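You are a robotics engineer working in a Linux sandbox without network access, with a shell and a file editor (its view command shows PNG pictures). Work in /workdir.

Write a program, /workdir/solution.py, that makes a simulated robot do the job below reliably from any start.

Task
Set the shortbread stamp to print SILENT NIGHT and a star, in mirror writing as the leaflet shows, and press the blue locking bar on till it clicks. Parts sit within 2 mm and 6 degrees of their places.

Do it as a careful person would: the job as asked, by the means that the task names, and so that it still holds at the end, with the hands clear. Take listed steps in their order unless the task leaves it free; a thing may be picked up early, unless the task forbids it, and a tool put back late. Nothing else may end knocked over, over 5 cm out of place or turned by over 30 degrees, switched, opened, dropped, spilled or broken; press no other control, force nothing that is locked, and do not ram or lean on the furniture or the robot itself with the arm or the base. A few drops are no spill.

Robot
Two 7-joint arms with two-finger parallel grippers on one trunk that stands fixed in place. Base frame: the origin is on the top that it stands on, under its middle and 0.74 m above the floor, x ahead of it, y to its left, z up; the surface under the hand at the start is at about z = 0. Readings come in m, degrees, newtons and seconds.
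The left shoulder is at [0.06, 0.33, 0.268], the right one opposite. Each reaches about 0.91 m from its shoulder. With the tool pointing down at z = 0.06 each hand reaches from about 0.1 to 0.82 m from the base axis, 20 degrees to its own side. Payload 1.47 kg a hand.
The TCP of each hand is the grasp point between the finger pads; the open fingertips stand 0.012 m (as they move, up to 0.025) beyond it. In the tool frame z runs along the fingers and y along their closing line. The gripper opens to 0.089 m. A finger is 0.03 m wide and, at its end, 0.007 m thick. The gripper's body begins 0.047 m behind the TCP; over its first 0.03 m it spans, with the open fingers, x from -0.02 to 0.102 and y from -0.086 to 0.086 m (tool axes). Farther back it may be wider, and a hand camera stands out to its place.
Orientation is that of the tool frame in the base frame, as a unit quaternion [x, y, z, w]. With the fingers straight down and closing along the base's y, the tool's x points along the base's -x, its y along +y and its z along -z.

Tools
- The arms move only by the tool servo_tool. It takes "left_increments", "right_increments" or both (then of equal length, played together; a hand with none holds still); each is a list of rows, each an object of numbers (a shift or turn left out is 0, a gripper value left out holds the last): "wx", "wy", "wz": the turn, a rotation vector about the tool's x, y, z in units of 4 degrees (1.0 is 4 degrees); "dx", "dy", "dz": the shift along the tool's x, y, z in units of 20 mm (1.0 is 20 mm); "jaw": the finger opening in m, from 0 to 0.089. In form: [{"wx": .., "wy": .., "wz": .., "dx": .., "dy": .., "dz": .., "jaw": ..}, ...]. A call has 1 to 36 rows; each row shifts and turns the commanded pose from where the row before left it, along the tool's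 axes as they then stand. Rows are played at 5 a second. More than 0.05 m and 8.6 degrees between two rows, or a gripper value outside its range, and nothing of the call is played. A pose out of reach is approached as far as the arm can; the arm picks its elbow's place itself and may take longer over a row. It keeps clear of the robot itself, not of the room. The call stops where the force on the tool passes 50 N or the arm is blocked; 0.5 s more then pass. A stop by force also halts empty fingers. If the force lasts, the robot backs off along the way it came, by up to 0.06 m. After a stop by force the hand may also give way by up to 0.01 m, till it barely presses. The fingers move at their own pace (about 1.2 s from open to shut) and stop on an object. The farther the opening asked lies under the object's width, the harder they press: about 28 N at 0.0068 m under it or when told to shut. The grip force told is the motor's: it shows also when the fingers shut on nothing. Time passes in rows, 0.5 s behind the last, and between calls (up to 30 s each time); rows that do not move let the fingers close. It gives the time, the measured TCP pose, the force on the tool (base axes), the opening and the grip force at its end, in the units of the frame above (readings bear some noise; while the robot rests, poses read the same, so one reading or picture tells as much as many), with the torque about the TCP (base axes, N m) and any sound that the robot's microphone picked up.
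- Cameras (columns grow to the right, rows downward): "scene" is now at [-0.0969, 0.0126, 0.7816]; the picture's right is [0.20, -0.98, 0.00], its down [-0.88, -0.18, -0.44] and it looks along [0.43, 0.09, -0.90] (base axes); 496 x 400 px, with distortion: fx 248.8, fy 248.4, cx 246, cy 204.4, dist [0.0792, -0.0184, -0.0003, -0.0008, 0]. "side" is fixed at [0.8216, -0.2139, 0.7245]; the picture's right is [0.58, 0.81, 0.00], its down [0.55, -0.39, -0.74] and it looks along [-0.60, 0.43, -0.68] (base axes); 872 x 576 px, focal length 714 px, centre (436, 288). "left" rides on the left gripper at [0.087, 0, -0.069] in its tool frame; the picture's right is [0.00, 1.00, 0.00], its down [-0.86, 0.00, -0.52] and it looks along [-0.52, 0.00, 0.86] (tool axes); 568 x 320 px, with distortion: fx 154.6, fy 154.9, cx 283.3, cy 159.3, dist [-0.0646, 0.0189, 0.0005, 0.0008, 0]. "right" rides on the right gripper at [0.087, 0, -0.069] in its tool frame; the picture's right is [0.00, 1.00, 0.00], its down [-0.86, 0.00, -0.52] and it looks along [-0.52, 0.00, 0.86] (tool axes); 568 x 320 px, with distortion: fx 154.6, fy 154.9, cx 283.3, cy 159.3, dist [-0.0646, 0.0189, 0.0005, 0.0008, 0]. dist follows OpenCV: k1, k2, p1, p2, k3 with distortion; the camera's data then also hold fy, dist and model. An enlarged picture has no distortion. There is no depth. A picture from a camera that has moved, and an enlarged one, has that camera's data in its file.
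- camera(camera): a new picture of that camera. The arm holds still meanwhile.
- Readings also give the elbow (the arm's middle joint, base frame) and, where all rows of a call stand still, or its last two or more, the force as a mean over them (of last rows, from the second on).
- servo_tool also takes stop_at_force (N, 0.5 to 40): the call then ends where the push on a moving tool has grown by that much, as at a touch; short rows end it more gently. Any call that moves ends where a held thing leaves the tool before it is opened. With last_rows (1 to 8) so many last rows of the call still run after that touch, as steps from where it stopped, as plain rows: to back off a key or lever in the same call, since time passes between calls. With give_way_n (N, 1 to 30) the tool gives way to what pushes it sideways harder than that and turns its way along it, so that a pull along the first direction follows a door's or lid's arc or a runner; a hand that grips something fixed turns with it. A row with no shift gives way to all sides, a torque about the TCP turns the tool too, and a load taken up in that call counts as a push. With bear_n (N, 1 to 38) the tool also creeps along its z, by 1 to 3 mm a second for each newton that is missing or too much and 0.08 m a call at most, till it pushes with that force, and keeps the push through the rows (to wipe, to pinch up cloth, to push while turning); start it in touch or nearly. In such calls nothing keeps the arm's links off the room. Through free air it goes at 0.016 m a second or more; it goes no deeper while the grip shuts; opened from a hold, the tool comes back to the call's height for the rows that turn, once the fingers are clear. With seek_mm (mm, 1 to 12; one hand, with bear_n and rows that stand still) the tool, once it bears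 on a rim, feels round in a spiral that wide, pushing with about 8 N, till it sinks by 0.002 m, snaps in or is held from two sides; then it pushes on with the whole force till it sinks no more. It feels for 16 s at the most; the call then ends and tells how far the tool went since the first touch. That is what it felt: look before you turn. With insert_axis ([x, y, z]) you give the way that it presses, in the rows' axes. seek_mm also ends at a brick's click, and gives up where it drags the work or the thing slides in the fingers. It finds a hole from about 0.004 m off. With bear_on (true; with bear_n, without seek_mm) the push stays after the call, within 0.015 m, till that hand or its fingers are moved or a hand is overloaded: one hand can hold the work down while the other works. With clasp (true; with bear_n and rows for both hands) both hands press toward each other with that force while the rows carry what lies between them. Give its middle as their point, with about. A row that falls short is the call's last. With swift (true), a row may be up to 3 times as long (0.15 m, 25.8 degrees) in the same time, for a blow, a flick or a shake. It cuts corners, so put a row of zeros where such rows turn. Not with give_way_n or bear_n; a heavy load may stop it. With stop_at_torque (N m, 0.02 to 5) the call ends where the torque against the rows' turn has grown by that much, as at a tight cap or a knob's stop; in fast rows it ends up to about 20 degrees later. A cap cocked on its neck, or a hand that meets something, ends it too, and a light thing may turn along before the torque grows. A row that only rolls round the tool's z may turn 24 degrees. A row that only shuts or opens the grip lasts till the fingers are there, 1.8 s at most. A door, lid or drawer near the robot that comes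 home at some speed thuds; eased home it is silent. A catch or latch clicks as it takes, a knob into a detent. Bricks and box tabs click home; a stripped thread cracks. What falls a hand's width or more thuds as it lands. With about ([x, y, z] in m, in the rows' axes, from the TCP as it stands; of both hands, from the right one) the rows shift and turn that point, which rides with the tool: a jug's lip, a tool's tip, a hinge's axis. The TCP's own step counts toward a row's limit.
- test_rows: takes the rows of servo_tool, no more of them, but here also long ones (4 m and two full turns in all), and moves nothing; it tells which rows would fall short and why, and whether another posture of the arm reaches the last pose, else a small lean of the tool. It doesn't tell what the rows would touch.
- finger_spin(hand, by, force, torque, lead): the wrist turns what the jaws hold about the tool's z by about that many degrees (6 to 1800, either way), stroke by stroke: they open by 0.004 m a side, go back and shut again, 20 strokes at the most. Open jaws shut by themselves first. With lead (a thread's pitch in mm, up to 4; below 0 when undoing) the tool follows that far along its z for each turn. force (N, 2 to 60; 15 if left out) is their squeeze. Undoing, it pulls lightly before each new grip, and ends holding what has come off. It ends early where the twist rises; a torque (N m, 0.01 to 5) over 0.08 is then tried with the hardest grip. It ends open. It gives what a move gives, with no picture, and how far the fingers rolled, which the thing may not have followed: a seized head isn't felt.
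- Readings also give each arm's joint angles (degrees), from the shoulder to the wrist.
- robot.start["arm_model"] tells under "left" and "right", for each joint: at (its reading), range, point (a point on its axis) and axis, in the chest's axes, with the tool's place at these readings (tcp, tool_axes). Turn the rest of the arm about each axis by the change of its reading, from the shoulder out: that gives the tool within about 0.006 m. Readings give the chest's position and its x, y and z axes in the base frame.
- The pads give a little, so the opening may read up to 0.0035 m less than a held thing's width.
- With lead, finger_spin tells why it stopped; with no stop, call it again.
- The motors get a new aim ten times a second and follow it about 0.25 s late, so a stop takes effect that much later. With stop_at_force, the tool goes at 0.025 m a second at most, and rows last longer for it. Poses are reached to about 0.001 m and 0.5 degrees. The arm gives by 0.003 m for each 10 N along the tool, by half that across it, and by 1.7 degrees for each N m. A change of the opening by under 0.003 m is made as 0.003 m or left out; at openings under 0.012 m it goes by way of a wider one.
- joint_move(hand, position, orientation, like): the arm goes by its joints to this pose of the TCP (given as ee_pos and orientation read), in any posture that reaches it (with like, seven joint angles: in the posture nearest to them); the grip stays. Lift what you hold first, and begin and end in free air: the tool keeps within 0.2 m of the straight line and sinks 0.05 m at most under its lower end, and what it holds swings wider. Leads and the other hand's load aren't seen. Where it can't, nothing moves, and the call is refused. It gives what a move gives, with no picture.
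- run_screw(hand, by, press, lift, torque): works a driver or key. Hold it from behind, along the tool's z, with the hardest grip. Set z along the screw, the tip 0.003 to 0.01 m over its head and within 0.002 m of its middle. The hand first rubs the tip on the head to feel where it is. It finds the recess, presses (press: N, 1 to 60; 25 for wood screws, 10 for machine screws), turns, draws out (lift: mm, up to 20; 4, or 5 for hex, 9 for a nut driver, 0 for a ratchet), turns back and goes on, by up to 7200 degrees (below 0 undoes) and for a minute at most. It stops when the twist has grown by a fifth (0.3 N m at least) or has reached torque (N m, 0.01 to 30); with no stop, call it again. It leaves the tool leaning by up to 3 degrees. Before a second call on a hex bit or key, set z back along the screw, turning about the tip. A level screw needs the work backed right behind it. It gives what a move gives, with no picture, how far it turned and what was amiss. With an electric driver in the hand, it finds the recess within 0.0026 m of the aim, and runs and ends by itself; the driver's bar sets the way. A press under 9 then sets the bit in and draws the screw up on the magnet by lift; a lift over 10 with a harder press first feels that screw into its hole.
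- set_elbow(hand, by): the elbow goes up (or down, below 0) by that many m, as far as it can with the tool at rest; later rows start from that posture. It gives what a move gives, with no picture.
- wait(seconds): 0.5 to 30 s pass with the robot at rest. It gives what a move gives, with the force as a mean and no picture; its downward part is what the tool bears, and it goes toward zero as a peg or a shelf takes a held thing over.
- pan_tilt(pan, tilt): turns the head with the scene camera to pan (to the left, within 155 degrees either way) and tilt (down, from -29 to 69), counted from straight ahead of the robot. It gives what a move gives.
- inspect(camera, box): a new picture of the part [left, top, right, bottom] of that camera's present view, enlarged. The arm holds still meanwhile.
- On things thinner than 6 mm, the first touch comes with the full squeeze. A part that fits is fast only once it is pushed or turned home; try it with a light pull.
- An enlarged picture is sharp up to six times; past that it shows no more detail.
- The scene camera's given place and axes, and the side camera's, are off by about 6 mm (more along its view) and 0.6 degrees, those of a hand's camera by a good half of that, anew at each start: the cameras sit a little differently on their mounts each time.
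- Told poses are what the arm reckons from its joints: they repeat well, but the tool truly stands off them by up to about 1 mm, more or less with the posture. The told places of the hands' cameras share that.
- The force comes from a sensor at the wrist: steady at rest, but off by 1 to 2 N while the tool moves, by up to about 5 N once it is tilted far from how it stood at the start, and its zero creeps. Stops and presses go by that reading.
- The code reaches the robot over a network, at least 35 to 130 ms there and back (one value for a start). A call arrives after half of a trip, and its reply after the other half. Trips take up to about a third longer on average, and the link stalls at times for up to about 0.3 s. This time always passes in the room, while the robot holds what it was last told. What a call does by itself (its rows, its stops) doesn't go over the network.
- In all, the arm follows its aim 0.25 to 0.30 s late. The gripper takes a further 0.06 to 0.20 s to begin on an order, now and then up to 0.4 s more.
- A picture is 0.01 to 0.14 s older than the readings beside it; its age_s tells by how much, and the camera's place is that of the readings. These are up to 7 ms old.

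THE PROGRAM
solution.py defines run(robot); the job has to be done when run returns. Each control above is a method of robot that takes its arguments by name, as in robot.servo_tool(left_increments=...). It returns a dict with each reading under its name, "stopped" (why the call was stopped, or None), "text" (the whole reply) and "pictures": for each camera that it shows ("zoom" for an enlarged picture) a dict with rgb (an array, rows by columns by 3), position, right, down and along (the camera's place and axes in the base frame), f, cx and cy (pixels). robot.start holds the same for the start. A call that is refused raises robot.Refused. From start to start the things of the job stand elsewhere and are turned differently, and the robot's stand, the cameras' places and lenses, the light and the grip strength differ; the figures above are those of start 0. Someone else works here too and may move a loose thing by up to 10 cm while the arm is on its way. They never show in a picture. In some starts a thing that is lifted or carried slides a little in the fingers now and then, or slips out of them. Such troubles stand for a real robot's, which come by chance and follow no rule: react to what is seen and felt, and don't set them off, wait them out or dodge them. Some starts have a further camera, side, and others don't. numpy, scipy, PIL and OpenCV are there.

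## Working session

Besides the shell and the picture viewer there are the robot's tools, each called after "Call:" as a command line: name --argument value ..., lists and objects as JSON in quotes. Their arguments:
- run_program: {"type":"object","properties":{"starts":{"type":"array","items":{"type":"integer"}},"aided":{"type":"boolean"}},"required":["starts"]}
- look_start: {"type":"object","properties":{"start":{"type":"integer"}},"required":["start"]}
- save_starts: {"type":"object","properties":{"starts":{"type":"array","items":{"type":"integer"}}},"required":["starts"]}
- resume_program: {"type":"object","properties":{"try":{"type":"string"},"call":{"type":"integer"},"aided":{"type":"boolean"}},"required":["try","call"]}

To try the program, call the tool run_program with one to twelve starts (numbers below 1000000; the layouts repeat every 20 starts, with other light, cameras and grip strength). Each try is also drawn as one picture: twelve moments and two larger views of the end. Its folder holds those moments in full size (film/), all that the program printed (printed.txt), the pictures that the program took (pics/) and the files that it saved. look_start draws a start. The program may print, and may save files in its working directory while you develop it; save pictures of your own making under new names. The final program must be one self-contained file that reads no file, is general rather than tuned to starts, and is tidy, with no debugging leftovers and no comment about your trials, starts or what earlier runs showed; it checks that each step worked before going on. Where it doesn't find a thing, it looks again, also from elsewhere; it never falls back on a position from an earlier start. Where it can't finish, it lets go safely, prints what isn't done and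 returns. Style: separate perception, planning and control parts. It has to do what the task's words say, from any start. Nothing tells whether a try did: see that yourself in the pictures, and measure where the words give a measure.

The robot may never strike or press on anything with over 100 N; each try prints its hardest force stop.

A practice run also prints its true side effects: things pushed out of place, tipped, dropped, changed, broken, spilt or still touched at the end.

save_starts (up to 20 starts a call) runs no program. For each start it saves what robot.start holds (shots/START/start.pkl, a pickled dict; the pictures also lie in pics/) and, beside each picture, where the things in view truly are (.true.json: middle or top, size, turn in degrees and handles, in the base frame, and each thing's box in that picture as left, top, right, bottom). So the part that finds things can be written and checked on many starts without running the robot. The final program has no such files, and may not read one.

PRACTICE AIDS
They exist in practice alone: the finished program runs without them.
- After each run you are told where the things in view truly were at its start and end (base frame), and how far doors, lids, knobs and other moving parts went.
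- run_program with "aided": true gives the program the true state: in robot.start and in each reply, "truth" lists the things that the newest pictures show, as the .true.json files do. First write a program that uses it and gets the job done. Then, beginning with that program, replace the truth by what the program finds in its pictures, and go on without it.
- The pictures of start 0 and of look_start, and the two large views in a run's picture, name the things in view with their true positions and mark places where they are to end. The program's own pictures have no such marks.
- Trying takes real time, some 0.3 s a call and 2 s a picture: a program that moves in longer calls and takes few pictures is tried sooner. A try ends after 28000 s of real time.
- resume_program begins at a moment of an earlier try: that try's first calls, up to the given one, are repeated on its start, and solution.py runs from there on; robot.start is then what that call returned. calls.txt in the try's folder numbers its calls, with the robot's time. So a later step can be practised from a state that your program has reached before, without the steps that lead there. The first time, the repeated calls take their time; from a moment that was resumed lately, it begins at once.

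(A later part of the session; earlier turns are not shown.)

```bash
cd /workdir && cat src/d_perception.py src/e_finding.py
```

```text
# =============================================================================
# Perception: pictures and model fitting
# =============================================================================

PIXEL_CENTRE = 0.5


class View:
    """An undistorted picture with its camera's pose."""

    def __init__(self, picture, mount_error=np.eye(4), white=1.0):
        self.rgb = (picture["rgb"] / white).astype(np.float32)
        self.f = float(picture["f"])
        self.centre = np.array([picture["cx"], picture["cy"]], float) - PIXEL_CENTRE
        axes = Rotation.from_matrix(np.column_stack([picture[k] for k in ("right", "down", "along")]))
        self.told = frame(picture["position"], axes.as_rotvec(degrees=True))
        self.pose = self.told @ mount_error
        self.smooth = cv2.GaussianBlur(self.rgb, (0, 0), 0.8)
        self.blockers = NO_BOXES

    @property
    def eye(self):
        return self.pose[:3, 3]

    def shifted(self, by):
        view = copy.copy(self)
        view.pose = shifted(self.pose, by)
        return view

    def project(self, points):
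        seen = (points - self.eye) @ self.pose[:3, :3]
        return self.centre + self.f * seen[..., :2] / np.maximum(seen[..., 2:], 1e-6)

    def depth_in(self, pixels):
        """How far pixels lie inside the picture's border."""
        return np.minimum(pixels, np.array(self.rgb.shape[1::-1]) - 1 - pixels).min(axis=-1)

    def sample(self, pixels):
        return cv2.remap(self.smooth, pixels.astype(np.float32), None, cv2.INTER_LINEAR,
                         borderMode=cv2.BORDER_REPLICATE)

    def scale_at(self, point):
        """Pixels per metre at this point of the room."""
        return self.f / ((point - self.eye) @ self.pose[:3, 2])


def slide_to_level(eye, points, level):
    """Where the lines from the eye through the points meet a level plane."""
    rays = points - eye
    return eye + rays * (level - eye[2]) / np.minimum(rays[..., 2:], -1e-3)


class Patch:
    """A rectangle in the x-y plane of a pose, redrawn from pictures taken at one place."""

    def __init__(self, views, pose, half_sizes, step):
        self.pose, self.step, self.eye = pose, step, views[0].eye
        self.middle = np.round(np.array(half_sizes) / step).astype(int)
        x, y = np.meshgrid(*(np.arange(-n, n + 1) * step for n in self.middle))
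        self.points = apply(pose, np.dstack([x, y, 0 * x]))
        self.rgb = np.zeros(self.points.shape, np.float32)
        deepest = np.full(x.shape, -np.inf)
        for view in views:
            pixels = view.project(self.points)
            depth = view.depth_in(pixels)
            self.rgb[depth > deepest] = view.sample(pixels)[depth > deepest]
            deepest = np.maximum(deepest, depth)
        self.seen = deepest >= 0

    def point_at(self, pixel):
        return apply(self.pose, [*(np.asarray(pixel) - self.middle) * self.step, 0])

    def covered_by(self, boxes):
        """The mask of the pixels that these boxes cover."""
        mask, local = np.zeros(self.seen.shape, np.uint8), inverse(self.pose)
        for corners in apply(local, boxes.corners()).reshape(-1, 8, 3):
            pixels = slide_to_level(apply(local, self.eye), corners, 0)[:, :2] / self.step + self.middle
            cv2.fillConvexPoly(mask, cv2.convexHull(np.round(pixels).astype(np.int32)), 1)
        return mask > 0

    def tints(self):
        """Green over red and blue over red, as logarithms."""
        red, green, blue = np.log(cv2.GaussianBlur(self.rgb, (0, 0), 0.8) + 6).transpose(2, 0, 1)
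        return green - red, blue - red


def visible_edges(view, shape, pose):
    """The edge samples that a view shows: outline, room points, pixels and picture normals."""
    outline, eye = shape.outline, apply(inverse(pose), view.eye)
    sight = unit(eye - outline.points)
    on_top, on_side = (sight * outline.top).sum(1), (sight * outline.side).sum(1)
    tangent, bisector = np.cross(outline.top, outline.side), outline.top + outline.side
    across = unit(np.cross(tangent, sight))
    across *= np.sign((across * np.where(outline.dark[:, None], outline.side, bisector)).sum(1))[:, None]
    crest = np.where(((on_top > 0) & (on_side > 0))[:, None], unit(bisector), across)
    shift = np.where(outline.dark[:, None], -outline.top * (on_side > 0)[:, None], crest - bisector)
    local = outline.points + outline.relief[:, None] * shift
    points = apply(pose, local)
    pixels = view.project(points)
    keep = np.where(outline.dark, on_top > 0.2, np.maximum(on_top, on_side) > 0) & (view.depth_in(pixels) >= 2)
    keep &= ~shape.solid.grown(-0.15 * MM).hide(eye, outline.points) & ~view.blockers.hide(view.eye, points)
    points, pixels = points[keep], pixels[keep]
    ahead = unit(view.project(points + MM * tangent[keep] @ pose[:3, :3].T) - pixels)
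    normals = np.column_stack([-ahead[:, 1], ahead[:, 0]])
    outward = view.project(points + MM * across[keep] @ pose[:3, :3].T) - pixels
    return outline[keep], points, pixels, normals * np.sign((normals * outward).sum(1))[:, None]


def nearest_steps(view, pixels, normals, dark, reach):
    """For each sample, the offset in pixels of the nearest clear step in colour, and its clearness."""
    along = np.arange(-np.ceil(reach) - 2, np.ceil(reach) + 2.5, 0.5)
    line = pixels[:, None] + along[:, None] * normals[:, None]
    beside = 1.5 * normals[:, None, ::-1] * (1, -1)
    profile = (view.sample(line - beside) + view.sample(line) + view.sample(line + beside)) / 3
    slope = (profile[:, 2:] - profile[:, :-2]) / (profile.mean(axis=(1, 2))[:, None, None] + 25)
    strength = np.where(dark[:, None], slope.mean(axis=2), np.sqrt((slope ** 2).mean(axis=2)))
    before, here, after = strength[:, :-2], strength[:, 1:-1], strength[:, 2:]
    along = along[2:-2]
    merit = np.where((here >= before) & (here > after) & (here > 0), here, 0) * np.exp(-2 * (along / reach) ** 2)
    best = (np.arange(len(pixels)), merit.argmax(axis=1))
    bend = np.minimum(before[best] - 2 * here[best] + after[best], -1e-9)
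    offset = along[best[1]] + 0.25 * np.clip((before[best] - after[best]) / bend, -1, 1)
    peak = np.where(merit[best] > 0, here[best], 0)
    return offset, peak ** 2 / (peak ** 2 + 0.02 ** 2)


@dataclass
class Fit:
    """A fitted pose, the share of its visible edges that the pictures confirm, and their number."""
    pose: np.ndarray
    support: float
    samples: int

    @property
    def merit(self):
        return (self.support - 0.35) * self.samples


FREE = (1, 1, 1, 90, 90, 90)
RESTING = (1, 1, 1e-6, 1e-3, 1e-3, 90)
AS_SEEN = (1, 1, MM, 0.3, 0.3, 90)
ROUGHLY_LEVEL = (1, 1, 4 * MM, 0.6, 0.6, 90)
SLIPPED = (MM, MM, 1e-6, 1e-3, 1e-3, 1e-3)
NEARLY_KNOWN = (0.3 * MM, 0.3 * MM, 0.5 * MM, 0.5, 0.5, 0.5)


def best_fit(fits):
    return max(fits, key=lambda fit: fit.merit, default=None)


def fit_outline(views, shape, pose, reach, give=RESTING, axes=np.eye(3)):
    """Moves a part's pose till its outline lies on the edges in the pictures.

    reach is how far off (m) the edges may be at first; give is how far the pose may be
    expected to be off, in m along and in degrees about the given axes.
    """
    stiffness = np.append(1 / np.concatenate([give[:3], np.radians(give[3:])]) ** 2, 1 / 0.5 ** 2)
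    total, support, samples = np.zeros(7), 0.0, 0
    for narrowing in (1, 1, 0.7, 0.5, 0.35, 0.25, 0.15, 0.1, 0.1):
        rows, misses, weights, confirmed = [], [], [], []
        for view in views:
            seen, points, pixels, normals = visible_edges(view, shape, pose)
            if not len(points):
                continue
            scale = view.scale_at(pose[:3, 3])
            width = max(2.0, reach * narrowing * scale)
            offset, clear = nearest_steps(view, pixels, normals, seen.dark, width)
            offset = offset - total[6] * seen.dark
            ray = (points - view.eye) @ view.pose[:3, :3]
            pull = np.column_stack([normals, -(normals * ray[:, :2]).sum(1) / ray[:, 2]])
            pull = (pull * view.f / ray[:, 2:]) @ view.pose[:3, :3].T
            rows.append(np.column_stack([pull @ axes, np.cross(points - pose[:3, 3], pull) @ axes, seen.dark]))
            misses.append(offset)
            weights.append(clear / (1 + (offset / (0.35 * width)) ** 2) ** 2 / (0.6 * width) ** 2)
            confirmed.append(clear * np.exp(-0.5 * (offset / max(1.0, 0.3 * MM * scale)) ** 2))
        if not rows:
            break
        rows, misses, weights, confirmed = map(np.concatenate, (rows, misses, weights, confirmed))
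        step = np.linalg.solve(rows.T @ (weights[:, None] * rows) + np.diag(stiffness),
                               rows.T @ (weights * misses) - stiffness * total)
        total += step
        pose = frame(pose[:3, 3] + axes @ step[:3], np.degrees(axes @ step[3:6])) @ shifted(pose, -pose[:3, 3])
        support, samples = float(confirmed.mean()), len(confirmed)
    return Fit(pose, support, samples)


def fit_mount(sightings, plate):
    """The camera's error on its mount and the plate's pose, from sightings of the plate.

    Each sighting is the told camera pose and the plate's pose in the camera's axes.
    """
    probes = np.array([slot.mouth for slot in SLOTS])

    def unpack(p):
        return frame(p[:3] * MM, p[3:6]), frame([*p[6:8] * MM, 0]) @ plate @ turned(Z, p[8])

    def misses(p):
        error, pose = unpack(p)
        return np.concatenate([apply(told @ error @ seen, probes) - apply(pose, probes)
                               for told, seen in sightings]).ravel() / MM

    solution = least_squares(lambda p: np.append(misses(p), 0.02 * p[:6]), np.zeros(9),
                             loss="soft_l1", f_scale=0.5).x
    return *unpack(solution), np.sqrt(np.mean(misses(solution) ** 2)) * MM


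# =============================================================================
# Perception: finding the board, the leaflet, the plate and the bar
# =============================================================================

LEAFLET_LEAN, LEAFLET_LENGTH = 24.0, 0.30


def work_area(y, side):
    """The corners of the part of the table that one arm looks over from a place at this y."""
    return np.array([(x, y + side * aside, 0) for x in (0.08, 0.52) for aside in (-0.19, 0.34)])


def table_map(views, level):
    return Patch(views, frame((0.32, 0, level)), (0.27, 0.66), MM)


def opened(mask, size):
    """The mask without its parts that are thinner than size."""
    disc = cv2.getStructuringElement(cv2.MORPH_ELLIPSE, (size, size))
    return cv2.morphologyEx(mask.astype(np.uint8), cv2.MORPH_OPEN, disc) > 0


def closed(mask, size):
    return ~opened(~mask, size)


def blobs(mask, least_area):
    """The connected parts of a mask, the largest first."""
    _, labels, stats, _ = cv2.connectedComponentsWithStats(mask.astype(np.uint8))
    areas = stats[:, cv2.CC_STAT_AREA]
    return [labels == k for k in np.argsort(-areas) if k and areas[k] >= least_area]


def rectangle_around(points):
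    """The level pose (x along its length), the length and the width of the least rectangle."""
    middle, sizes, angle = cv2.minAreaRect((points[:, :2] / MM).astype(np.float32))
    pose = frame([*np.array(middle) * MM, points[0, 2]]) @ turned(Z, angle + 90 * (sizes[1] > sizes[0]))
    return pose, max(sizes) * MM, min(sizes) * MM


def is_green(green, blue):
    return (green > 0.14) & (green > blue)


def is_blue(green, blue):
    return blue - green > 0.22


def table_tint(patch, board):
    """The tints of the table top beside the board."""
    around = patch.seen & patch.covered_by(board.grown(np.array([0.05, 0.05, 0])))
    around &= ~patch.covered_by(board.grown(4 * MM))
    return [np.median(tint[around]) for tint in patch.tints()] if around.any() else [-0.2, -0.55]


def find_board(stations):
    """The green board's box, from the pictures of one or more places."""
    patches = [table_map(views, BOARD_TOP) for views in stations]
    parts = [patch.points[blob] for patch in patches
             for blob in blobs(opened(patch.seen & is_green(*patch.tints()), 9), 4000)]
    if not parts:
        return None
    pose, length, width = rectangle_around(np.concatenate(parts))
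    return Boxes.spanning(block(length / MM - 1, width / MM - 1, -BOARD_TOP / MM, 0)).at(pose)


def find_leaflet(stations, board):
    """The leaflet that leans behind the board; if it isn't made out, a wall along the board."""
    far_edge, foot = board.corners()[:, 0].max(), []
    for views in stations:
        patch = table_map(views, 0)
        wood = table_tint(patch, board)[1]
        paper = patch.seen & (patch.tints()[1] > 0.55 * wood) & ~patch.covered_by(board.grown(3 * MM))
        paper &= patch.points[..., 0] > far_edge - 0.03
        paper &= np.abs(patch.points[..., 1] - board.poses[0, 1, 3]) < 0.38
        for blob in blobs(opened(closed(paper, 21), 35), 2500)[:1]:
            rows = np.flatnonzero(blob.any(axis=1))
            foot.append(patch.points[rows, blob[rows].argmax(axis=1), :2])
    foot = np.concatenate(foot) if foot else np.zeros((0, 2))
    slope, offset, low, high = 0.0, far_edge, -0.7, 0.7
    if len(foot) > 100:
        straight = np.abs(foot[:, 0] - np.percentile(foot[:, 0], 30)) < 0.015
        for tolerance in (8 * MM, 3 * MM, 2 * MM):
            line = np.polyfit(foot[straight, 1], foot[straight, 0], 1)
            straight = np.abs(np.polyval(line, foot[:, 1]) - foot[:, 0]) < tolerance
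            if straight.sum() < 100:
                break
        else:
            (slope, offset), low, high = line, foot[straight, 1].min() - 0.02, foot[straight, 1].max() + 0.02
    pose = frame((offset, 0, 0)) @ turned(Z, -np.degrees(np.arctan(slope))) @ turned(Y, LEAFLET_LEAN)
    return Boxes.spanning(((0, low, 0), (0.1, high, LEAFLET_LENGTH))).at(pose)


def track_plate(views, pose, filled, give=AS_SEEN):
    """The plate near a known pose, or None. Seated letters guide the fit where no pocket shows."""
    shape = plate_shape(filled)
    letters = [LETTER_OUTLINES[slot.letter][::4].moved(slot.seat[:3, 3]) for slot in filled]
    fit = fit_outline(views, Shape(joined([shape.outline, *letters]), shape.solid), pose, 3 * MM, give)
    fit = fit_outline(views, shape, fit.pose, 1.5 * MM, np.minimum(give, NEARLY_KNOWN))
    return fit if fit.support > 0.7 and fit.samples > 60 else None


def find_plate(views, filled, give=AS_SEEN):
    """The plate, found by its red stripe, of which a part may be hidden or in glare; or None."""
    patch, shape, fits = table_map(views, PLATE_TOP), plate_shape(filled), []
    green = patch.tints()[0]
    redder = cv2.morphologyEx(green, cv2.MORPH_BLACKHAT, np.ones((15, 15)))
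    for blob in blobs(closed(patch.seen & (redder > 0.22) & (green < -0.25), 5), 150):
        stripe, length, width = rectangle_around(patch.points[blob])
        if 0.05 < length < 0.19 and width < 0.016:
            steps = int(np.ceil(max(STRIPE[1, 0] - length / 2, MM) / (7 * MM)))
            for turn, step in itertools.product((0, 180), range(-steps, steps + 1)):
< truncated lines 321-367 >
...en - wood[0]) * toward_tile[0] + (blue - wood[1]) * toward_tile[1]) / (toward_tile @ toward_tile)
    on_board = patch.covered_by(scene.board.grown(np.array([-3 * MM, -3 * MM, 0])))
    mask = (on_board | (likeness > 0.45)) & ~is_green(green, blue) & ~is_blue(green, blue)
    on_plate = patch.covered_by(Boxes.spanning(PLATE_BODY).at(scene.plate).grown(1.5 * MM))
    mask[on_plate] = ((blue < 0.5 * TILE_TINT[1]) & (green > -0.3))[on_plate]
    return mask & patch.seen & patch.covered_by(scene.board.grown(np.array([0.13, 0.13, 0]))), on_board & ~on_plate


def tile_spots(views, scene):
    """Places in this half of the table where a tile may lie, and boxes round lesser things on the board."""
    def in_this_half(blob):
        inward = np.sign(views[0].pose[1, 1])
        return inward * (patch.points[blob][:, 1].mean() - scene.board.poses[0, 1, 3]) < 0.015

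    patch = table_map(views, BOARD_TOP + 0.012)
    mask, on_board = tile_coloured(patch, scene)
    seated = [TILE_SOLID.at(scene.plate @ slot.seat) for slot in scene.filled]
    mask &= ~patch.covered_by(scene.leaflet + joined([views[0].blockers, *seated]).grown(2 * MM))
    spots, boxes = [], [NO_BOXES]
    for blob in filter(in_this_half, blobs(opened(closed(mask, 5), 11), 130)):
        points = patch.points[blob]
        pose, length, width = rectangle_around(points)
        if length < 0.09 and (width > 0.016 or length < 0.035):
            order = np.argsort(apply(inverse(pose), points)[:, 0])
            spots += [points[part].mean(axis=0) for part in np.array_split(order, 1 + len(points) // 950)]
            mask &= cv2.dilate(blob.astype(np.uint8), np.ones((9, 9))) == 0
    for blob in filter(in_this_half, blobs(opened(mask & on_board, 5), 40)):
        pose, length, width = rectangle_around(slide_to_level(patch.eye, patch.points[blob], BOARD_TOP + 0.006))
        boxes.append(Boxes.spanning(block(length / MM, width / MM, -6, 2)).at(pose))
    return spots, joined(boxes)


def normalised(rows):
    return unit(rows - rows.mean(axis=-1, keepdims=True))


@functools.cache
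def letter_patterns():
    """The disc that is read, and for every letter and turn how bright it looks there."""
    x, y = np.meshgrid(*[np.arange(-READING_RADIUS, READING_RADIUS + 1)] * 2)
    disc = np.hypot(x, y) <= READING_RADIUS + 0.3
    points = np.column_stack([x[disc], y[disc], 0 * x[disc]]) * READING_STEP
    names, patterns = [], []
    for letter in LETTERS:
        blurred = cv2.GaussianBlur(255 - letter_mask(letter), (0, 0), 14)
        for turn in np.arange(0, 360, 7.5):
            columns, rows, _ = np.round(apply(turned(Z, -turn), points) / MM * 20 + 200).astype(int).T
            names.append((letter, turn))
            patterns.append(blurred[rows, columns])
    return disc, names, normalised(np.array(patterns, np.float32))


@dataclass
class Reading:
    """A letter, the tile pose that it stands for and how well it matches, up to 1."""
    letter: str
    pose: np.ndarray
    match: float


def read_letters(views, pose, slack, count):
    """The letters that best match the face of a tile at about this pose, each at another place."""
    disc, names, patterns = letter_patterns()
    patch = Patch(views, pose @ frame(LETTER_LEVEL * Z), [slack + READING_RADIUS * READING_STEP] * 2, READING_STEP)
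    windows = np.lib.stride_tricks.sliding_window_view(np.log(patch.rgb.mean(axis=2) + 10), disc.shape)
    matches, readings = normalised(windows[:, :, disc]) @ patterns.T, []
    for _ in range(count):
        row, column, best = np.unravel_index(matches.argmax(), matches.shape)
        letter, turn = names[best]
        foot = patch.point_at((column + READING_RADIUS, row + READING_RADIUS)) - LETTER_LEVEL * pose[:3, 2]
        readings.append(Reading(letter, shifted(pose, foot - pose[:3, 3]) @ turned(Z, turn), float(matches.max())))
        matches[max(row - 3, 0):row + 4, max(column - 3, 0):column + 4] = -1
    return readings


def fit_firmly(views, shape, starts, reach, give):
    """The best fit from these starts; a poor one is tried again from a little beside."""
    def settled(start):
        return fit_outline(views, shape, fit_outline(views, shape, start, reach, give).pose, MM, give)

    fit = best_fit(map(settled, starts))
    if 0.25 < fit.support < 0.72:
        fit = best_fit([fit] + [settled(shifted(fit.pose, 1.4 * MM * way)) for way in (X, -X, Y, -Y)])
    return fit


def turns_open(letter, pose):
    """The poses that a tile may have, for all that its letter tells."""
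    return [pose @ turned(Z, turn) for turn in {None: (0, 90), "*": (0, 45, 90, 135)}.get(letter, (0,))]


def upright_tile(views, foot, least_support):
    """The tile that stands upright with its foot near this point, or None."""
    readings = [reading for reading in read_letters(views, frame(foot), 8 * MM, 3) if reading.match > 0.62]
    for reading in readings:
        fit = fit_firmly(views, TILE_SHAPES[reading.letter], turns_open(reading.letter, reading.pose), 2 * MM, RESTING)
        if fit.support > least_support:
            return Tile(fit.pose, reading.letter)
    return None


def foot_under(spot, view, level):
    """Where a tile that was seen at a spot would stand on this level."""
    return np.append(slide_to_level(view.eye, spot, level + 0.011)[:2], level)


def find_tiles(stations, scene):
    """The tiles that plainly stand on the board, the spots that need a closer look, and clutter."""
    spots, clutter = zip(*(tile_spots(views, scene) for views in stations))
    inner = scene.board.grown(np.array([-0.012, -0.012, 0.05]))
    others = joined([scene.stamp()] + ([] if scene.bar is None else [BAR.solid.at(scene.bar)]))
    tiles, doubtful = [], []
    for views, found in zip(stations, spots):
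        for spot in found:
            if inner.distance_to(spot[None])[0] < 0 and others.distance_to(spot[None])[0] > 0.014:
                tile = upright_tile(views, foot_under(spot, views[0], BOARD_TOP), 0.6)
                if tile and not is_near(tile.middle, [other.middle for other in tiles], 0.015):
                    tiles.append(tile)
    for spot in sum(spots, []):
        if not is_near(spot, [tile.middle for tile in tiles], 0.018) and not is_near(spot, doubtful, 0.015):
            doubtful.append(spot)
    return tiles, doubtful, joined(clutter)


EDGE_DIRECTIONS, SKETCH_RADIUS, SKETCH_SLACK = 8, 20, 11


@functools.cache
def tile_sketches():
    """Turns of a tile that is seen along z, and the edge pixels that it shows in each."""
    shape, side = stepped(FLANGE, BODY, 2.2 * MM, 0), 2 * SKETCH_RADIUS + 1
    outline, turns, cells = shape.outline, [], []
    for tilt in range(0, 181, 9):
        for spin in np.linspace(0, 90, max(1, round(10 * np.sin(np.radians(tilt)))), endpoint=False):
            tipped = turned(X, tilt) @ turned(Z, spin)
            sight = tipped[2, :3]
            shown = np.maximum(outline.top @ sight, outline.side @ sight) > 0.02
            shown &= np.abs(np.cross(outline.top, outline.side) @ sight) < 0.95
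            seen = outline[shown & ~shape.solid.grown(-0.15 * MM).hide(sight, outline.points)]
            for roll in range(0, 360, 9):
                turn = turned(Z, roll) @ tipped
                x, y, _ = np.round(apply(turn, seen.points - TILE_MIDDLE) / MM).astype(int).T + SKETCH_RADIUS
                along = apply(turn, np.cross(seen.top, seen.side))
                direction = np.round(np.arctan2(-along[:, 0], along[:, 1]) / np.pi * EDGE_DIRECTIONS)
                turns.append(turn)
                cells.append(np.unique((direction.astype(int) % EDGE_DIRECTIONS * side + y) * side + x))
    starts = np.cumsum([0] + [len(c) for c in cells])
    return turns, sparse.csr_matrix((np.ones(starts[-1], np.float32), np.concatenate(cells), starts),
                                    shape=(len(turns), EDGE_DIRECTIONS * side ** 2))


def edge_maps(patch):
    """For each direction, how clearly an edge runs near each second pixel of a patch."""
    down, right = np.gradient(np.log(cv2.GaussianBlur(patch.rgb, (0, 0), 0.7) + 25), axis=(0, 1))
    xx, yy, xy = (right ** 2).mean(axis=2), (down ** 2).mean(axis=2), (right * down).mean(axis=2)
    strength, angle = np.hypot(xx - yy, 2 * xy), np.arctan2(2 * xy, xx - yy) / 2
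    clear, (rows, columns) = strength / (strength + 0.02 ** 2), np.indices(angle.shape, np.float32)
    for way in (-1, 1):
        clear *= strength >= cv2.remap(strength, columns + way * np.cos(angle), rows + way * np.sin(angle), cv2.INTER_LINEAR)
    maps = [clear * np.cos(angle - np.pi * k / EDGE_DIRECTIONS) ** 12 for k in range(EDGE_DIRECTIONS)]
    return np.array([3.2 * cv2.GaussianBlur(m, (0, 0), 1.5)[::2, ::2] for m in maps], np.float32)


def likely_poses(view, spot, scene, count):
    """The poses, unlike one another, in which a tile near the spot best fits a close view."""
    turns, sketches = tile_sketches()
    facing = frame(spot) @ swing(Z, unit(view.eye - spot))
    patch = Patch([view], facing, [(SKETCH_RADIUS + SKETCH_SLACK) * MM] * 2, 0.5 * MM)
    windows = np.lib.stride_tricks.sliding_window_view(edge_maps(patch) - 0.33, [2 * SKETCH_SLACK + 1] * 2, (1, 2))
    scores = sketches @ windows.reshape(sketches.shape[1], -1)
    poses = []
    for best in np.argsort(-scores.max(axis=1))[:40 * count]:
        row, column = np.array(divmod(scores[best].argmax(), 2 * SKETCH_SLACK + 1)) - SKETCH_SLACK
        pose = facing @ frame((column * MM, row * MM, 0)) @ turns[best] @ frame(-TILE_MIDDLE)
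        if not any(looks_alike(pose, other) for other in poses):
            poses.append(pose)
        if len(poses) == count:
            break
    return [rested(pose, scene, view.eye) for pose in poses]


def looks_alike(a, b):
    """Whether two poses of a blank tile are about the same, but for quarter turns."""
    turn = inverse(a) @ b
    return distance(a, b) < 6 * MM and tilt_of(turn) < 15 and abs(wrap(4 * heading_of(turn))) < 4 * 15


def rested(pose, scene, eye):
    """A tile's pose, slid along the line of sight till it rests on the table, the board or the plate."""
    middle, lowest = apply(pose, TILE_MIDDLE), TILE_SOLID.at(pose).lowest()
    bearers = (scene.board + Boxes.spanning(PLATE_BODY).at(scene.plate)).grown(np.array([-2.5, -2.5, -1.5]) * MM)
    for level in (0, BOARD_TOP, np.clip(lowest, PLATE_TOP - POCKET_DEPTH, PLATE_TOP)):
        resting = shifted(pose, slide_to_level(eye, middle, level + middle[2] - lowest) - middle)
        if TILE_SOLID.at(resting).gap_to(bearers) > 0:
            break
    return resting


def laid_flat(pose):
    """The pose of a tile that lies on the side which is lowest in this pose, if it is near one."""
    down = -pose[2, :3]
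    side = np.sign(down) * (X if abs(down[0]) > abs(down[1]) else Y)
    down_when_flat = pose[:3, :3] @ unit(side + np.tan(np.radians(LYING_TILT - 90)) * Z)
    middle = frame(apply(pose, TILE_MIDDLE))
    return [middle @ swing(down_when_flat, -Z) @ inverse(middle) @ pose] * bool(down_when_flat[2] < -0.85)


def study_tile(views, spot, scene):
    """The tile, in whatever pose, that close views from several sides show at a spot; or None."""
    loose, eye = (1, 1, 0.2 * MM, 90, 90, 90), np.mean([view.eye for view in views], axis=0)

    def refined(letter, pose):
        """The fit with every view shifted by the little that its arm may have stood off."""
        pose, shape = rested(pose, scene, eye), TILE_SHAPES[letter]
        places = [fit_firmly([view], shape, [pose], 2 * MM, SLIPPED).pose[:3, 3] for view in views]
        place = np.mean(places, axis=0)
        agreed = [view.shifted(place - own) for view, own in zip(views, places)]
        return fit_firmly(agreed, shape, turns_open(letter, shifted(pose, place - pose[:3, 3])), 2 * MM, loose)

    guesses = [pose for view in views for pose in likely_poses(view, spot, scene, 6)]
    rough = sorted((fit_outline(views, BLANK_TILE, pose, 3 * MM, loose) for pose in guesses), key=lambda f: -f.merit)
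    fit, letter = best_fit(refined(None, f.pose) for f in rough[:3]), None
    fit = max((refined(None, pose) for pose in (fit.pose, *laid_flat(fit.pose))), key=lambda fit: fit.support)
    facing = max(views, key=lambda view: unit(view.eye - fit.pose[:3, 3]) @ fit.pose[:3, 2])
    if unit(facing.eye - fit.pose[:3, 3]) @ fit.pose[:3, 2] > 0.6:
        reading, = read_letters([facing], fit.pose, 2.5 * MM, 1)
        if reading.match > 0.65:
            fit, letter = refined(reading.letter, shifted(reading.pose, (fit.pose - reading.pose)[:3, 3])), reading.letter
    if fit.support < 0.58:
        return None
    pose = levelled(fit.pose, fit.pose[2, 3]) if tilt_of(fit.pose) < 6 else fit.pose
    return Tile(rested(pose, scene, eye), letter)


def track_tile(view, tile):
    """The pose in a close view of a tile that is about where it was, or None."""
    if not (tile.upright and tile.letter):
        fit = fit_outline([view], TILE_SHAPES[tile.letter], tile.pose, 2 * MM)
        return fit.pose if fit.support > 0.45 else None
    found = upright_tile([view], tile.pose[:3, 3], 0.65)
    if found is None or found.letter != tile.letter:
        return None
    turned_round = tile.letter in HALF_TURN_ALIKE and angle_between(found.pose, tile.pose) > 90
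    return found.pose @ turned(Z, 180 * turned_round)


def track_held(view, shape, tool, held):
    """The pose in the tool's axes of a part between the fingers, which may have slid down."""
    down = unit(-tool[2, :3] * (1, 0, 1))
    fits = []
    for slide, pitch in itertools.product(np.arange(0, 11, 1.5) * MM, (0, -7, 7)):
        start = tool @ shifted(frame(held[:3, 3]) @ turned(Y, pitch) @ shifted(held, -held[:3, 3]), slide * down)
        give = (0.6 * MM, 0.6 * MM, (0.7 if slide else 0.3) * MM, 0.2, 2, 0.3)
        fit = fit_outline([view], shape, start, 1.5 * MM, give, tool[:3, :3])
        fit.support -= 0.03 * (slide > 0) + 0.03 * (pitch != 0)
        fits.append(fit)
        if len(fits) == 1 and fit.support > 0.72:
            break
    fit = max(fits, key=lambda fit: fit.support)
    return inverse(tool) @ fit.pose if fit.support > 0.4 else None


def is_seated(views, plate, slot):
    """Whether slanting views show the right tile, the right way up, down in its pocket."""
    seat = plate @ slot.seat
    reading, = read_letters(views, seat, 3 * MM, 1)
    period = 45 if slot.letter == "*" else 180 if slot.letter in HALF_TURN_ALIKE else 360
    turn = wrap((heading_of(reading.pose) - heading_of(seat)) * 360 / period) * period / 360
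    if reading.letter != slot.letter or reading.match < 0.55 or abs(turn) > 10:
        return False
    shape = TILE_SHAPES[slot.letter]
    above_plate = Shape(shape.outline[shape.outline.points[:, 2] > BODY[0, 2] + MM], shape.solid)
    fit = best_fit(fit_outline(views, above_plate, shifted(seat, part * (reading.pose - seat)[:3, 3]), MM)
                   for part in (0, 0.5, 1))
    return fit.support > 0.45 and distance(fit.pose, seat) < 1.8 * MM and angle_between(fit.pose, seat) < 5
```

```bash
cd /workdir && sed -n 108,168p src/e_finding.py && cat src/f_planning.py
```

```text
    green = patch.tints()[0]
    redder = cv2.morphologyEx(green, cv2.MORPH_BLACKHAT, np.ones((15, 15)))
    for blob in blobs(closed(patch.seen & (redder > 0.22) & (green < -0.25), 5), 150):
        stripe, length, width = rectangle_around(patch.points[blob])
        if 0.05 < length < 0.19 and width < 0.016:
            steps = int(np.ceil(max(STRIPE[1, 0] - length / 2, MM) / (7 * MM)))
            for turn, step in itertools.product((0, 180), range(-steps, steps + 1)):
                pose = stripe @ turned(Z, turn) @ frame(7 * MM * step * X - STRIPE_MIDDLE)
                fits.append(fit_outline(views, shape, pose, 4 * MM, give))
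    return track_plate(views, max(fits, key=lambda fit: fit.support).pose, filled, give) if fits else None


def white_of(view, plate):
    """The colour that a camera gives to the plate's white."""
    colour = np.median(Patch([view], plate, (0.05, 0.015), MM).rgb, axis=(0, 1))
    return colour / colour.mean()


def find_bar(stations, scene):
    """The bar's rough pose, from its blue, or None."""
    patches, fits = [table_map(views, BOARD_TOP + 0.012) for views in stations], []
    masks = [patch.seen & is_blue(*patch.tints()) & ~patch.covered_by(scene.leaflet) for patch in patches]
    eye = np.mean([patch.eye for patch in patches], axis=0)
    for blob in blobs(opened(closed(np.any(masks, axis=0), 9), 15), 3000)[:3]:
        pose, length, width = rectangle_around(patches[0].points[blob])
        if 0.13 < length < 0.2 and width < 0.075:
            for z, along in itertools.product((0.012, 0.019, 0.026, 0.034, 0.042), (0, -5 * MM, 5 * MM)):
                top = slide_to_level(eye, apply(pose, along * X), z + BLADE[1, 2])
                guess = levelled(shifted(pose, top - pose[:3, 3]), z)
                fits.append(fit_outline(sum(stations, []), BAR, guess, 4 * MM, (1, 1, 4 * MM, 4, 4, 90)))
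    return best_fit(fits).pose if fits else None


def track_bar(views, pose, give):
    """The bar near a known pose, or None."""
    fit = best_fit(fit_outline(views, BAR, pose, reach * MM, give) for reach in (2, 5))
    fit = fit_outline(views, BAR, fit.pose, 1.5 * MM, give)
    return fit if fit.support > 0.5 else None


# =============================================================================
# Perception: finding and reading tiles
# =============================================================================

TILE_TINT = (-0.04, -0.2)
READING_STEP, READING_RADIUS = 0.75 * MM, 12


def tile_coloured(patch, scene):
    """The mask of what has a tile's colour on the board, on the plate or on the table nearby."""
    green, blue = patch.tints()
    wood = table_tint(patch, scene.board)
    toward_tile = np.subtract(TILE_TINT, wood)
    likeness = ((green - wood[0]) * toward_tile[0] + (blue - wood[1]) * toward_tile[1]) / (toward_tile @ toward_tile)
    on_board = patch.covered_by(scene.board.grown(np.array([-3 * MM, -3 * MM, 0])))
    mask = (on_board | (likeness > 0.45)) & ~is_green(green, blue) & ~is_blue(green, blue)
    on_plate = patch.covered_by(Boxes.spanning(PLATE_BODY).at(scene.plate).grown(1.5 * MM))
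    mask[on_plate] = ((blue < 0.5 * TILE_TINT[1]) & (green > -0.3))[on_plate]
    return mask & patch.seen & patch.covered_by(scene.board.grown(np.array([0.13, 0.13, 0]))), on_board & ~on_plate




# =============================================================================
# Planning: room to move, routes and viewpoints
# =============================================================================

ROW_SHIFT, ROW_TURN = 0.04, 8.0
TRAVEL_HEIGHT = 0.060
BELOW_TRAVEL = Boxes.spanning(((-1, -1, -0.1), (1, 1, 0.044)))


def hand_pose(pos, yaw, pitch=0.0, roll=0.0):
    """The tool pointing down, turned by yaw; a pitch above 0 raises its camera."""
    return frame(pos) @ turned(Z, yaw) @ turned(X, roll) @ TOOL_DOWN @ turned(Y, pitch)


def hand_angles(pose):
    """Yaw, roll and pitch of a tool pose."""
    return Rotation.from_matrix((pose @ TOOL_DOWN)[:3, :3]).as_euler("ZXY", degrees=True)


def yaws_near(yaw, step=30):
    """Yaws all round the circle, the nearest to this one first."""
    return sorted(range(0, 360, step), key=lambda other: abs(wrap(other - yaw)))


def backed(pose, by):
    return pose @ frame(-by * Z)


def raised(pose, gap, load=NO_BOXES):
    """A tool pose, lifted till the hand and its load are high enough to travel."""
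    lowest = (finger_boxes(gap) + load + body_boxes(gap).grown(6 * MM)).at(pose).lowest()
    return shifted(pose, Z * max(0, TRAVEL_HEIGHT - lowest))


def hover(pose, gap, load=NO_BOXES):
    """The tool pose from which the hand looks at its work before it goes in."""
    return raised(backed(pose, 0.03), gap, load)


def sweep(start, end, shift=ROW_SHIFT):
    """Evenly spaced tool poses after start up to end."""
    first, last = hand_angles(start), hand_angles(end)
    change = wrap(last - first)
    span = np.hypot(change[0], change[2]) + abs(change[1])
    count = max(1, int(np.ceil(distance(start, end) / shift)), int(np.ceil(span / ROW_TURN)))
    poses = []
    for part in np.arange(1, count + 1) / count:
        yaw, roll, pitch = first + part * change
        poses.append(hand_pose(start[:3, 3] + part * (end[:3, 3] - start[:3, 3]), yaw, pitch, roll))
    return poses


def viewpoint(target, reach, yaw, pitch=0.0, slant=28.0):
    """The tool pose whose camera has the target this far off, slant degrees off the fingers' line."""
    pose = hand_pose((0, 0, 0), yaw, pitch)
    sight = np.array([-np.sin(np.radians(slant)), 0, np.cos(np.radians(slant))])
    return shifted(pose, target - apply(pose, CAMERA_IN_TOOL[:3, 3] + reach * sight))


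def close_viewpoints(target, yaw, earlier=()):
    """Tool poses for a close look at a target, from a side that differs from those of the earlier views."""
    for reach, pitch, turn in itertools.product((0.19, 0.25, 0.32), (0, -15, 20), yaws_near(yaw)):
        pose = viewpoint(target, reach, turn, pitch)
        sight = unit(apply(pose, CAMERA_IN_TOOL[:3, 3]) - target)
        if all(sight @ unit(view.eye - target) < np.cos(np.radians(32)) for view in earlier):
            yield pose


def overview_points(y, side):
    """Tool poses from which an arm's camera looks down from this y on its half of the board."""
    for height, x, turn in itertools.product((0.52, 0.46), (0.3, 0.35), (0, 15, -15)):
        yield viewpoint(np.array([x, y, 0]), height, turn - side * 90, 18, 18)


def parking_pose(side):
    return hand_pose((0.28, side * 0.53, 0.25), -side * 90)


def stops_between(start, end, side):
    """Tool poses at which a route may stop: over its two ends, and at roomy places."""
    for height in (0.16, 0.28):
        yield from (shifted(pose, Z * (height - pose[2, 3])) for pose in (start, end) if pose[2, 3] < height - 0.01)
        yield from (hand_pose((0.31, side * y, height), 180) for y in (-0.06, 0.12, 0.32))


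def balls_gap(a, b):
    apart = np.linalg.norm(a[..., :, None, :3] - b[:, :3], axis=-1)
    return (apart - a[..., :, None, 3] - b[:, 3]).min(axis=(-2, -1))


class Room:
    """Tells how much room one arm has among the things and the rest of the robot."""
    FINGER_MARGIN, BODY_MARGIN, ARM_MARGIN = 1.5 * MM, 6 * MM, 8 * MM
    COLUMN_MARGIN, OTHER_ARM_MARGIN = 10 * MM, 35 * MM
    JOINT_LEVERS = np.radians([0.45, 0.45, 0.3, 0.4, 0.15, 0.25, 0.1])

    def __init__(self, chain, things, other_arm, avoided=()):
        self.chain, self.things, self.avoided = chain, things, avoided
        self.others = np.vstack([HEAD_POST, other_arm + (0, 0, 0, self.OTHER_ARM_MARGIN)])
        self.robot = np.vstack([self.others, chain.column + (0, 0, 0, self.COLUMN_MARGIN)])

    def for_hand(self, pose, gap, load=NO_BOXES):
        """Room beyond the margins for the hand and what it carries; below 0: too tight."""
        near, body = (finger_boxes(gap) + load).at(pose), body_boxes(gap).at(pose)
        to_robot = ((near + body).distance_to(self.robot[:, :3]) - self.robot[:, 3]).min()
        return min(near.gap_to(self.things) - self.FINGER_MARGIN,
                   body.gap_to(self.things) - self.BODY_MARGIN, to_robot - self.BODY_MARGIN)

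    def for_links(self, joints):
        """Room beyond the margin for the arm's links in each posture."""
        balls = self.chain.balls(joints)
        flat = balls.reshape(-1, 4)
        to_things = (self.things.distance_to(flat[:, :3]) - flat[:, 3]).reshape(len(joints), -1)
        return np.minimum.reduce([to_things.min(axis=1), balls_gap(balls, self.others),
                                  balls_gap(balls[:, -5:], self.chain.column)]) - self.ARM_MARGIN

    def admits(self, poses, gap, load=NO_BOXES):
        if any(self.for_hand(pose, gap, load) < 0 for pose in poses):
            return False
        joints, reached = self.chain.postures(poses)
        return reached.all() and self.for_links(joints).min() >= 0

    def lets_in(self, pose, gap):
        """Whether the hand can come down to this pose from its hover."""
        if any(distance(pose, other) < 5 * MM and angle_between(pose, other) < 10 for other in self.avoided):
            return False
        near = backed(pose, 0.018)
        return self.admits([pose, backed(pose, 0.009), near, *sweep(near, hover(pose, gap), shift=0.015)], gap)

    def lets_swing(self, start, end, gap, load):
        """Whether the arm is free to go from one posture straight to another."""
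        joints = np.linspace(start, end, 2 + int(self.swing_length(start, end) / 0.012))
        links, tools = self.for_links(joints), self.chain.tools(joints)
        if links.min() < min(0, links[0] - MM) or not strays_little(tools):
            return False
        ends = min(self.for_hand(tool, gap, load) for tool in tools[[0, -1]])
        spare = min(12 * MM, 0.5 * ends, ends - MM)
        return all(self.for_hand(tool, gap, load) >= spare for tool in tools[1:-1])

    def swing_length(self, start, end):
        return float(np.linalg.norm((end - start) * self.JOINT_LEVERS))

    def route(self, joints, goal, stops, gap, load):
        """The shortest list of (tool pose, posture) that leads from these joints to the goal; or None."""
        poses = [goal, *stops]
        postures, usable = self.chain.postures(poses)
        usable &= self.for_links(postures) >= 0
        unvisited = {k for k in np.flatnonzero(usable) if self.for_hand(poses[k], gap, load) >= 0}
        legs = []

        def branch(path, length):
            here = postures[path[-1]] if path else joints
            for k in unvisited:
                so_far = length + self.swing_length(here, postures[k]) + 0.15
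                heapq.heappush(legs, (so_far + self.swing_length(postures[k], postures[0]), so_far, (*path, k)))

        branch((), 0.0)
        while legs and 0 in unvisited:
            _, length, path = heapq.heappop(legs)
            here = postures[path[-2]] if path[1:] else joints
            if path[-1] in unvisited and self.lets_swing(here, postures[path[-1]], gap, load):
                if path[-1] == 0:
                    return [(poses[k], postures[k]) for k in path]
                unvisited.remove(path[-1])
                branch(path, length)
        return None


def strays_little(tools):
    """Whether a swing keeps as near to its straight line as the robot demands."""
    places = tools[:, :3, 3]
    straight = np.linspace(places[0], places[-1], len(places))
    return (np.linalg.norm(places - straight, axis=1).max() < 0.17
            and places[:, 2].min() > straight[:, 2].min() - 0.035)


# =============================================================================
# Planning: grips and moves
# =============================================================================

PITCH_RANGE, MOST_ROLL = (-33, 60), 42
STANDING_TILTS = (0, 10, 20, 30, 38)


@dataclass
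class Grip:
    """The tool's pose in a part's axes, and the gap of the jaws on the part and on the way to it."""
    tool: np.ndarray
    width: float
    opening: float


SETTING_GRIPS = [Grip(hand_pose((0, 0, 0.033), yaw), 2 * BODY[1, 1], 0.029) for yaw in (0, 180)]
BAR_GRIPS = [Grip(hand_pose((0, 0, 0.0305), yaw), 2 * HANDLE[1, 1], 0.024) for yaw in (0, 180)]


def direct_move(room, hand, part, grips, plate, seats):
    """The grip and the seat with which one hold takes a part into the plate; or None."""
    def rolling(option):
        grip, seat = option
        roll = room.chain.postures([hand, part @ grip.tool, plate @ seat @ grip.tool])[0][:, 6]
        return np.abs(np.diff(roll)).sum() + 3 * np.maximum(np.abs(roll[1:]) - 120, 0).sum()

    for grip, seat in sorted(itertools.product(grips, seats), key=rolling):
        if room.lets_in(part @ grip.tool, grip.opening) and room.lets_in(plate @ seat @ grip.tool, grip.opening):
            return grip, seat
    return None


def pad_area(tool, box, axis, margin):
    """How many square mm of a box's side a finger pad covers when it closes along this axis."""
    spans = [np.arange(low + MM / 2, high, MM) for low, high in box.T]
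    spans[axis] = [0.0]
    x, _, z = apply(inverse(tool), np.stack(np.meshgrid(*spans), axis=-1).reshape(-1, 3)).T
    return int(((np.abs(x) < FINGER_HALF_WIDTH + margin) & (z < finger_reach(0.02) + margin)).sum())


def lean_cost(pitch):
    return (pitch / np.where(pitch > 0, 50, 30)) ** 2


def release_pose(grip, pitch):
    """The tool pose of this pitch that rests a held tile on the origin, or None if the hand is in the way."""
    pose = hand_pose((0, 0, 0), 0, pitch)
    tile = pose @ inverse(grip.tool)
    pose = shifted(pose, -np.append(apply(tile, TILE_MIDDLE)[:2], TILE_SOLID.at(tile).lowest()))
    free = PITCH_RANGE[0] <= pitch <= PITCH_RANGE[1] and finger_boxes(grip.opening).at(pose).lowest() > 2.5 * MM
    return pose if free else None


@functools.cache
def turning_holds():
    """(cost, grip, release pose) for every hold on a tile's body or foot that can put it down.

    A tile that is let go with a moderate tilt rocks onto its foot. Laying it on its side is
    the costly way out when no hold can stand it up at once.
    """
    holds = []
    for axis, pitch, across, deep in itertools.product((1, 0), range(-180, 180, 15), range(-16, 17, 4), range(-6, 13, 3)):
        tool = hand_pose(TILE_MIDDLE, 90 * (1 - axis), pitch) @ frame((across * MM, 0, deep * MM - finger_reach(0.02)))
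        box = FLANGE if pad_area(tool, FLANGE, axis, 1.5 * MM) else BODY
        area = pad_area(tool, box, axis, -MM)
        if area < 50:
            continue
        grips = [Grip(turned(Z, turn) @ tool, 2 * box[1, axis], 2 * box[1, axis] + 0.011) for turn in (0, 180)]
        for tilt in (*STANDING_TILTS, LYING_TILT):
            lean = pitch - np.copysign(tilt, pitch)
            release = release_pose(grips[0], lean)
            if release is not None:
                cost = 70 / min(area, 160) + min((tilt / 28) ** 2, 5) + lean_cost(lean)
                holds += [(cost, grip, release) for grip in grips]
    return holds


def free_spots(scene, tile):
    """Other places on the board for a tile, roomy and near ones first."""
    x, y = np.meshgrid(np.arange(0.18, 0.41, 0.01), np.arange(-0.55, 0.55, 0.01))
    spots = np.column_stack([x.ravel(), y.ravel(), np.full(x.size, BOARD_TOP)])
    spots = spots[scene.board.grown(np.array([-0.035, -0.035, 0.01])).distance_to(spots) < 0]
    room = scene.standing(but=tile).distance_to(spots + 8 * MM * Z)
    cost = np.linalg.norm(spots - tile.middle, axis=1) + np.abs(spots[:, 0] - 0.3) - 8 * np.minimum(room, 0.05)
    taken = [tile.pose[:3, 3]] * tile.upright
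    for k in np.argsort(cost):
        if room[k] > 0.024 and not is_near(spots[k], taken, 0.035):
            taken.append(spots[k])
            yield spots[k]


def setting_holds(rooms, scene, tile):
    """The (room, grip) pairs by which a tile can go into its next slot, or into any if it is unread."""
    slots = [slot for slot in scene.open_slots() if tile.letter in (slot.letter, None)]
    seats = [seat for slot in slots[:None if tile.letter is None else 1] for seat in slot.seats]
    return [(room, grip) for room, grip in itertools.product(rooms, SETTING_GRIPS)
            if any(room.lets_in(scene.plate @ seat @ grip.tool, grip.opening) for seat in seats)]


def is_handy(pose, holds):
    """Whether one of these holds can take a tile that stands at about this pose."""
    return any(room.admits([pose @ turned(Z, turn) @ grip.tool for turn in (-8, 8)], grip.opening)
               and room.lets_in(pose @ grip.tool, grip.opening) for room, grip in holds)


def tiles_to_turn(scene, row):
    """Groups of tiles whose turning may let this row go on, the most promising group first.

    Spare letters stay where they are, so a tile that can't be read is taken only for want of a letter.
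    """
    letters = [slot.letter for slot in row]
    known = [tile.letter for tile in scene.tiles]
    lacking = any(letters.count(letter) > known.count(letter) for letter in letters)
    needed = [tile for tile in scene.tiles if tile.letter in [slot.letter for slot in scene.open_slots()]]
    unread = [tile for tile in scene.tiles if tile.letter is None]
    wanted = [tile for tile in needed if tile.letter in letters] + unread * lacking
    on_plate = [tile for tile in needed + unread if scene.level_under(tile.middle) == PLATE_TOP]
    beside = [tile for tile in needed + unread if tile not in wanted
              and any(distance(tile.pose, other.pose) < 0.05 for other in wanted)]
    return on_plate, [t for t in wanted if not t.upright], [t for t in wanted if t.upright], beside


def possible_picks(room, tile):
    """The holds that can take this tile, as (grip, release pose), the best first."""
    holds = turning_holds()
    picks = tile.pose @ np.array([grip.tool for _, grip, _ in holds])
    pitch = np.degrees(np.arctan2(picks[:, 2, 0], -picks[:, 2, 2]))
    roll = np.degrees(np.arcsin(picks[:, 2, 1]))
    costs = np.array([cost for cost, _, _ in holds]) + lean_cost(pitch) + (roll / 30) ** 2
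    possible = np.flatnonzero((pitch >= PITCH_RANGE[0]) & (pitch <= PITCH_RANGE[1]) & (np.abs(roll) < MOST_ROLL))
    for k in possible[np.argsort(costs[possible])]:
        _, grip, release = holds[k]
        if room.for_hand(picks[k], grip.opening) > 0.7 * MM and room.lets_in(picks[k], grip.opening):
            yield grip, release


def turning_move(room, tile, spots, next_holds):
    """The grip and the release pose that stand a tile at a spot, handy for one of the next holds; or None."""
    def serves(spot):
        return all(any(is_handy(frame(spot) @ turned(Z, yaw), holds) for yaw in (0, 90))
                   for holds in (next_holds, [(room, grip) for grip in SETTING_GRIPS]))

    picks = list(itertools.islice(possible_picks(room, tile), 1))
    spots = list(itertools.islice(filter(serves, spots), 6)) if picks else []
    for grip, release in itertools.islice(possible_picks(room, tile), 12):
        for spot, yaw in itertools.product(spots, yaws_near(hand_angles(tile.pose @ grip.tool)[0])):
            down = frame(spot) @ turned(Z, yaw) @ release
            if room.lets_in(down, grip.opening) and is_handy(levelled(down @ inverse(grip.tool), BOARD_TOP), next_holds):
                return grip, down
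    return None
```

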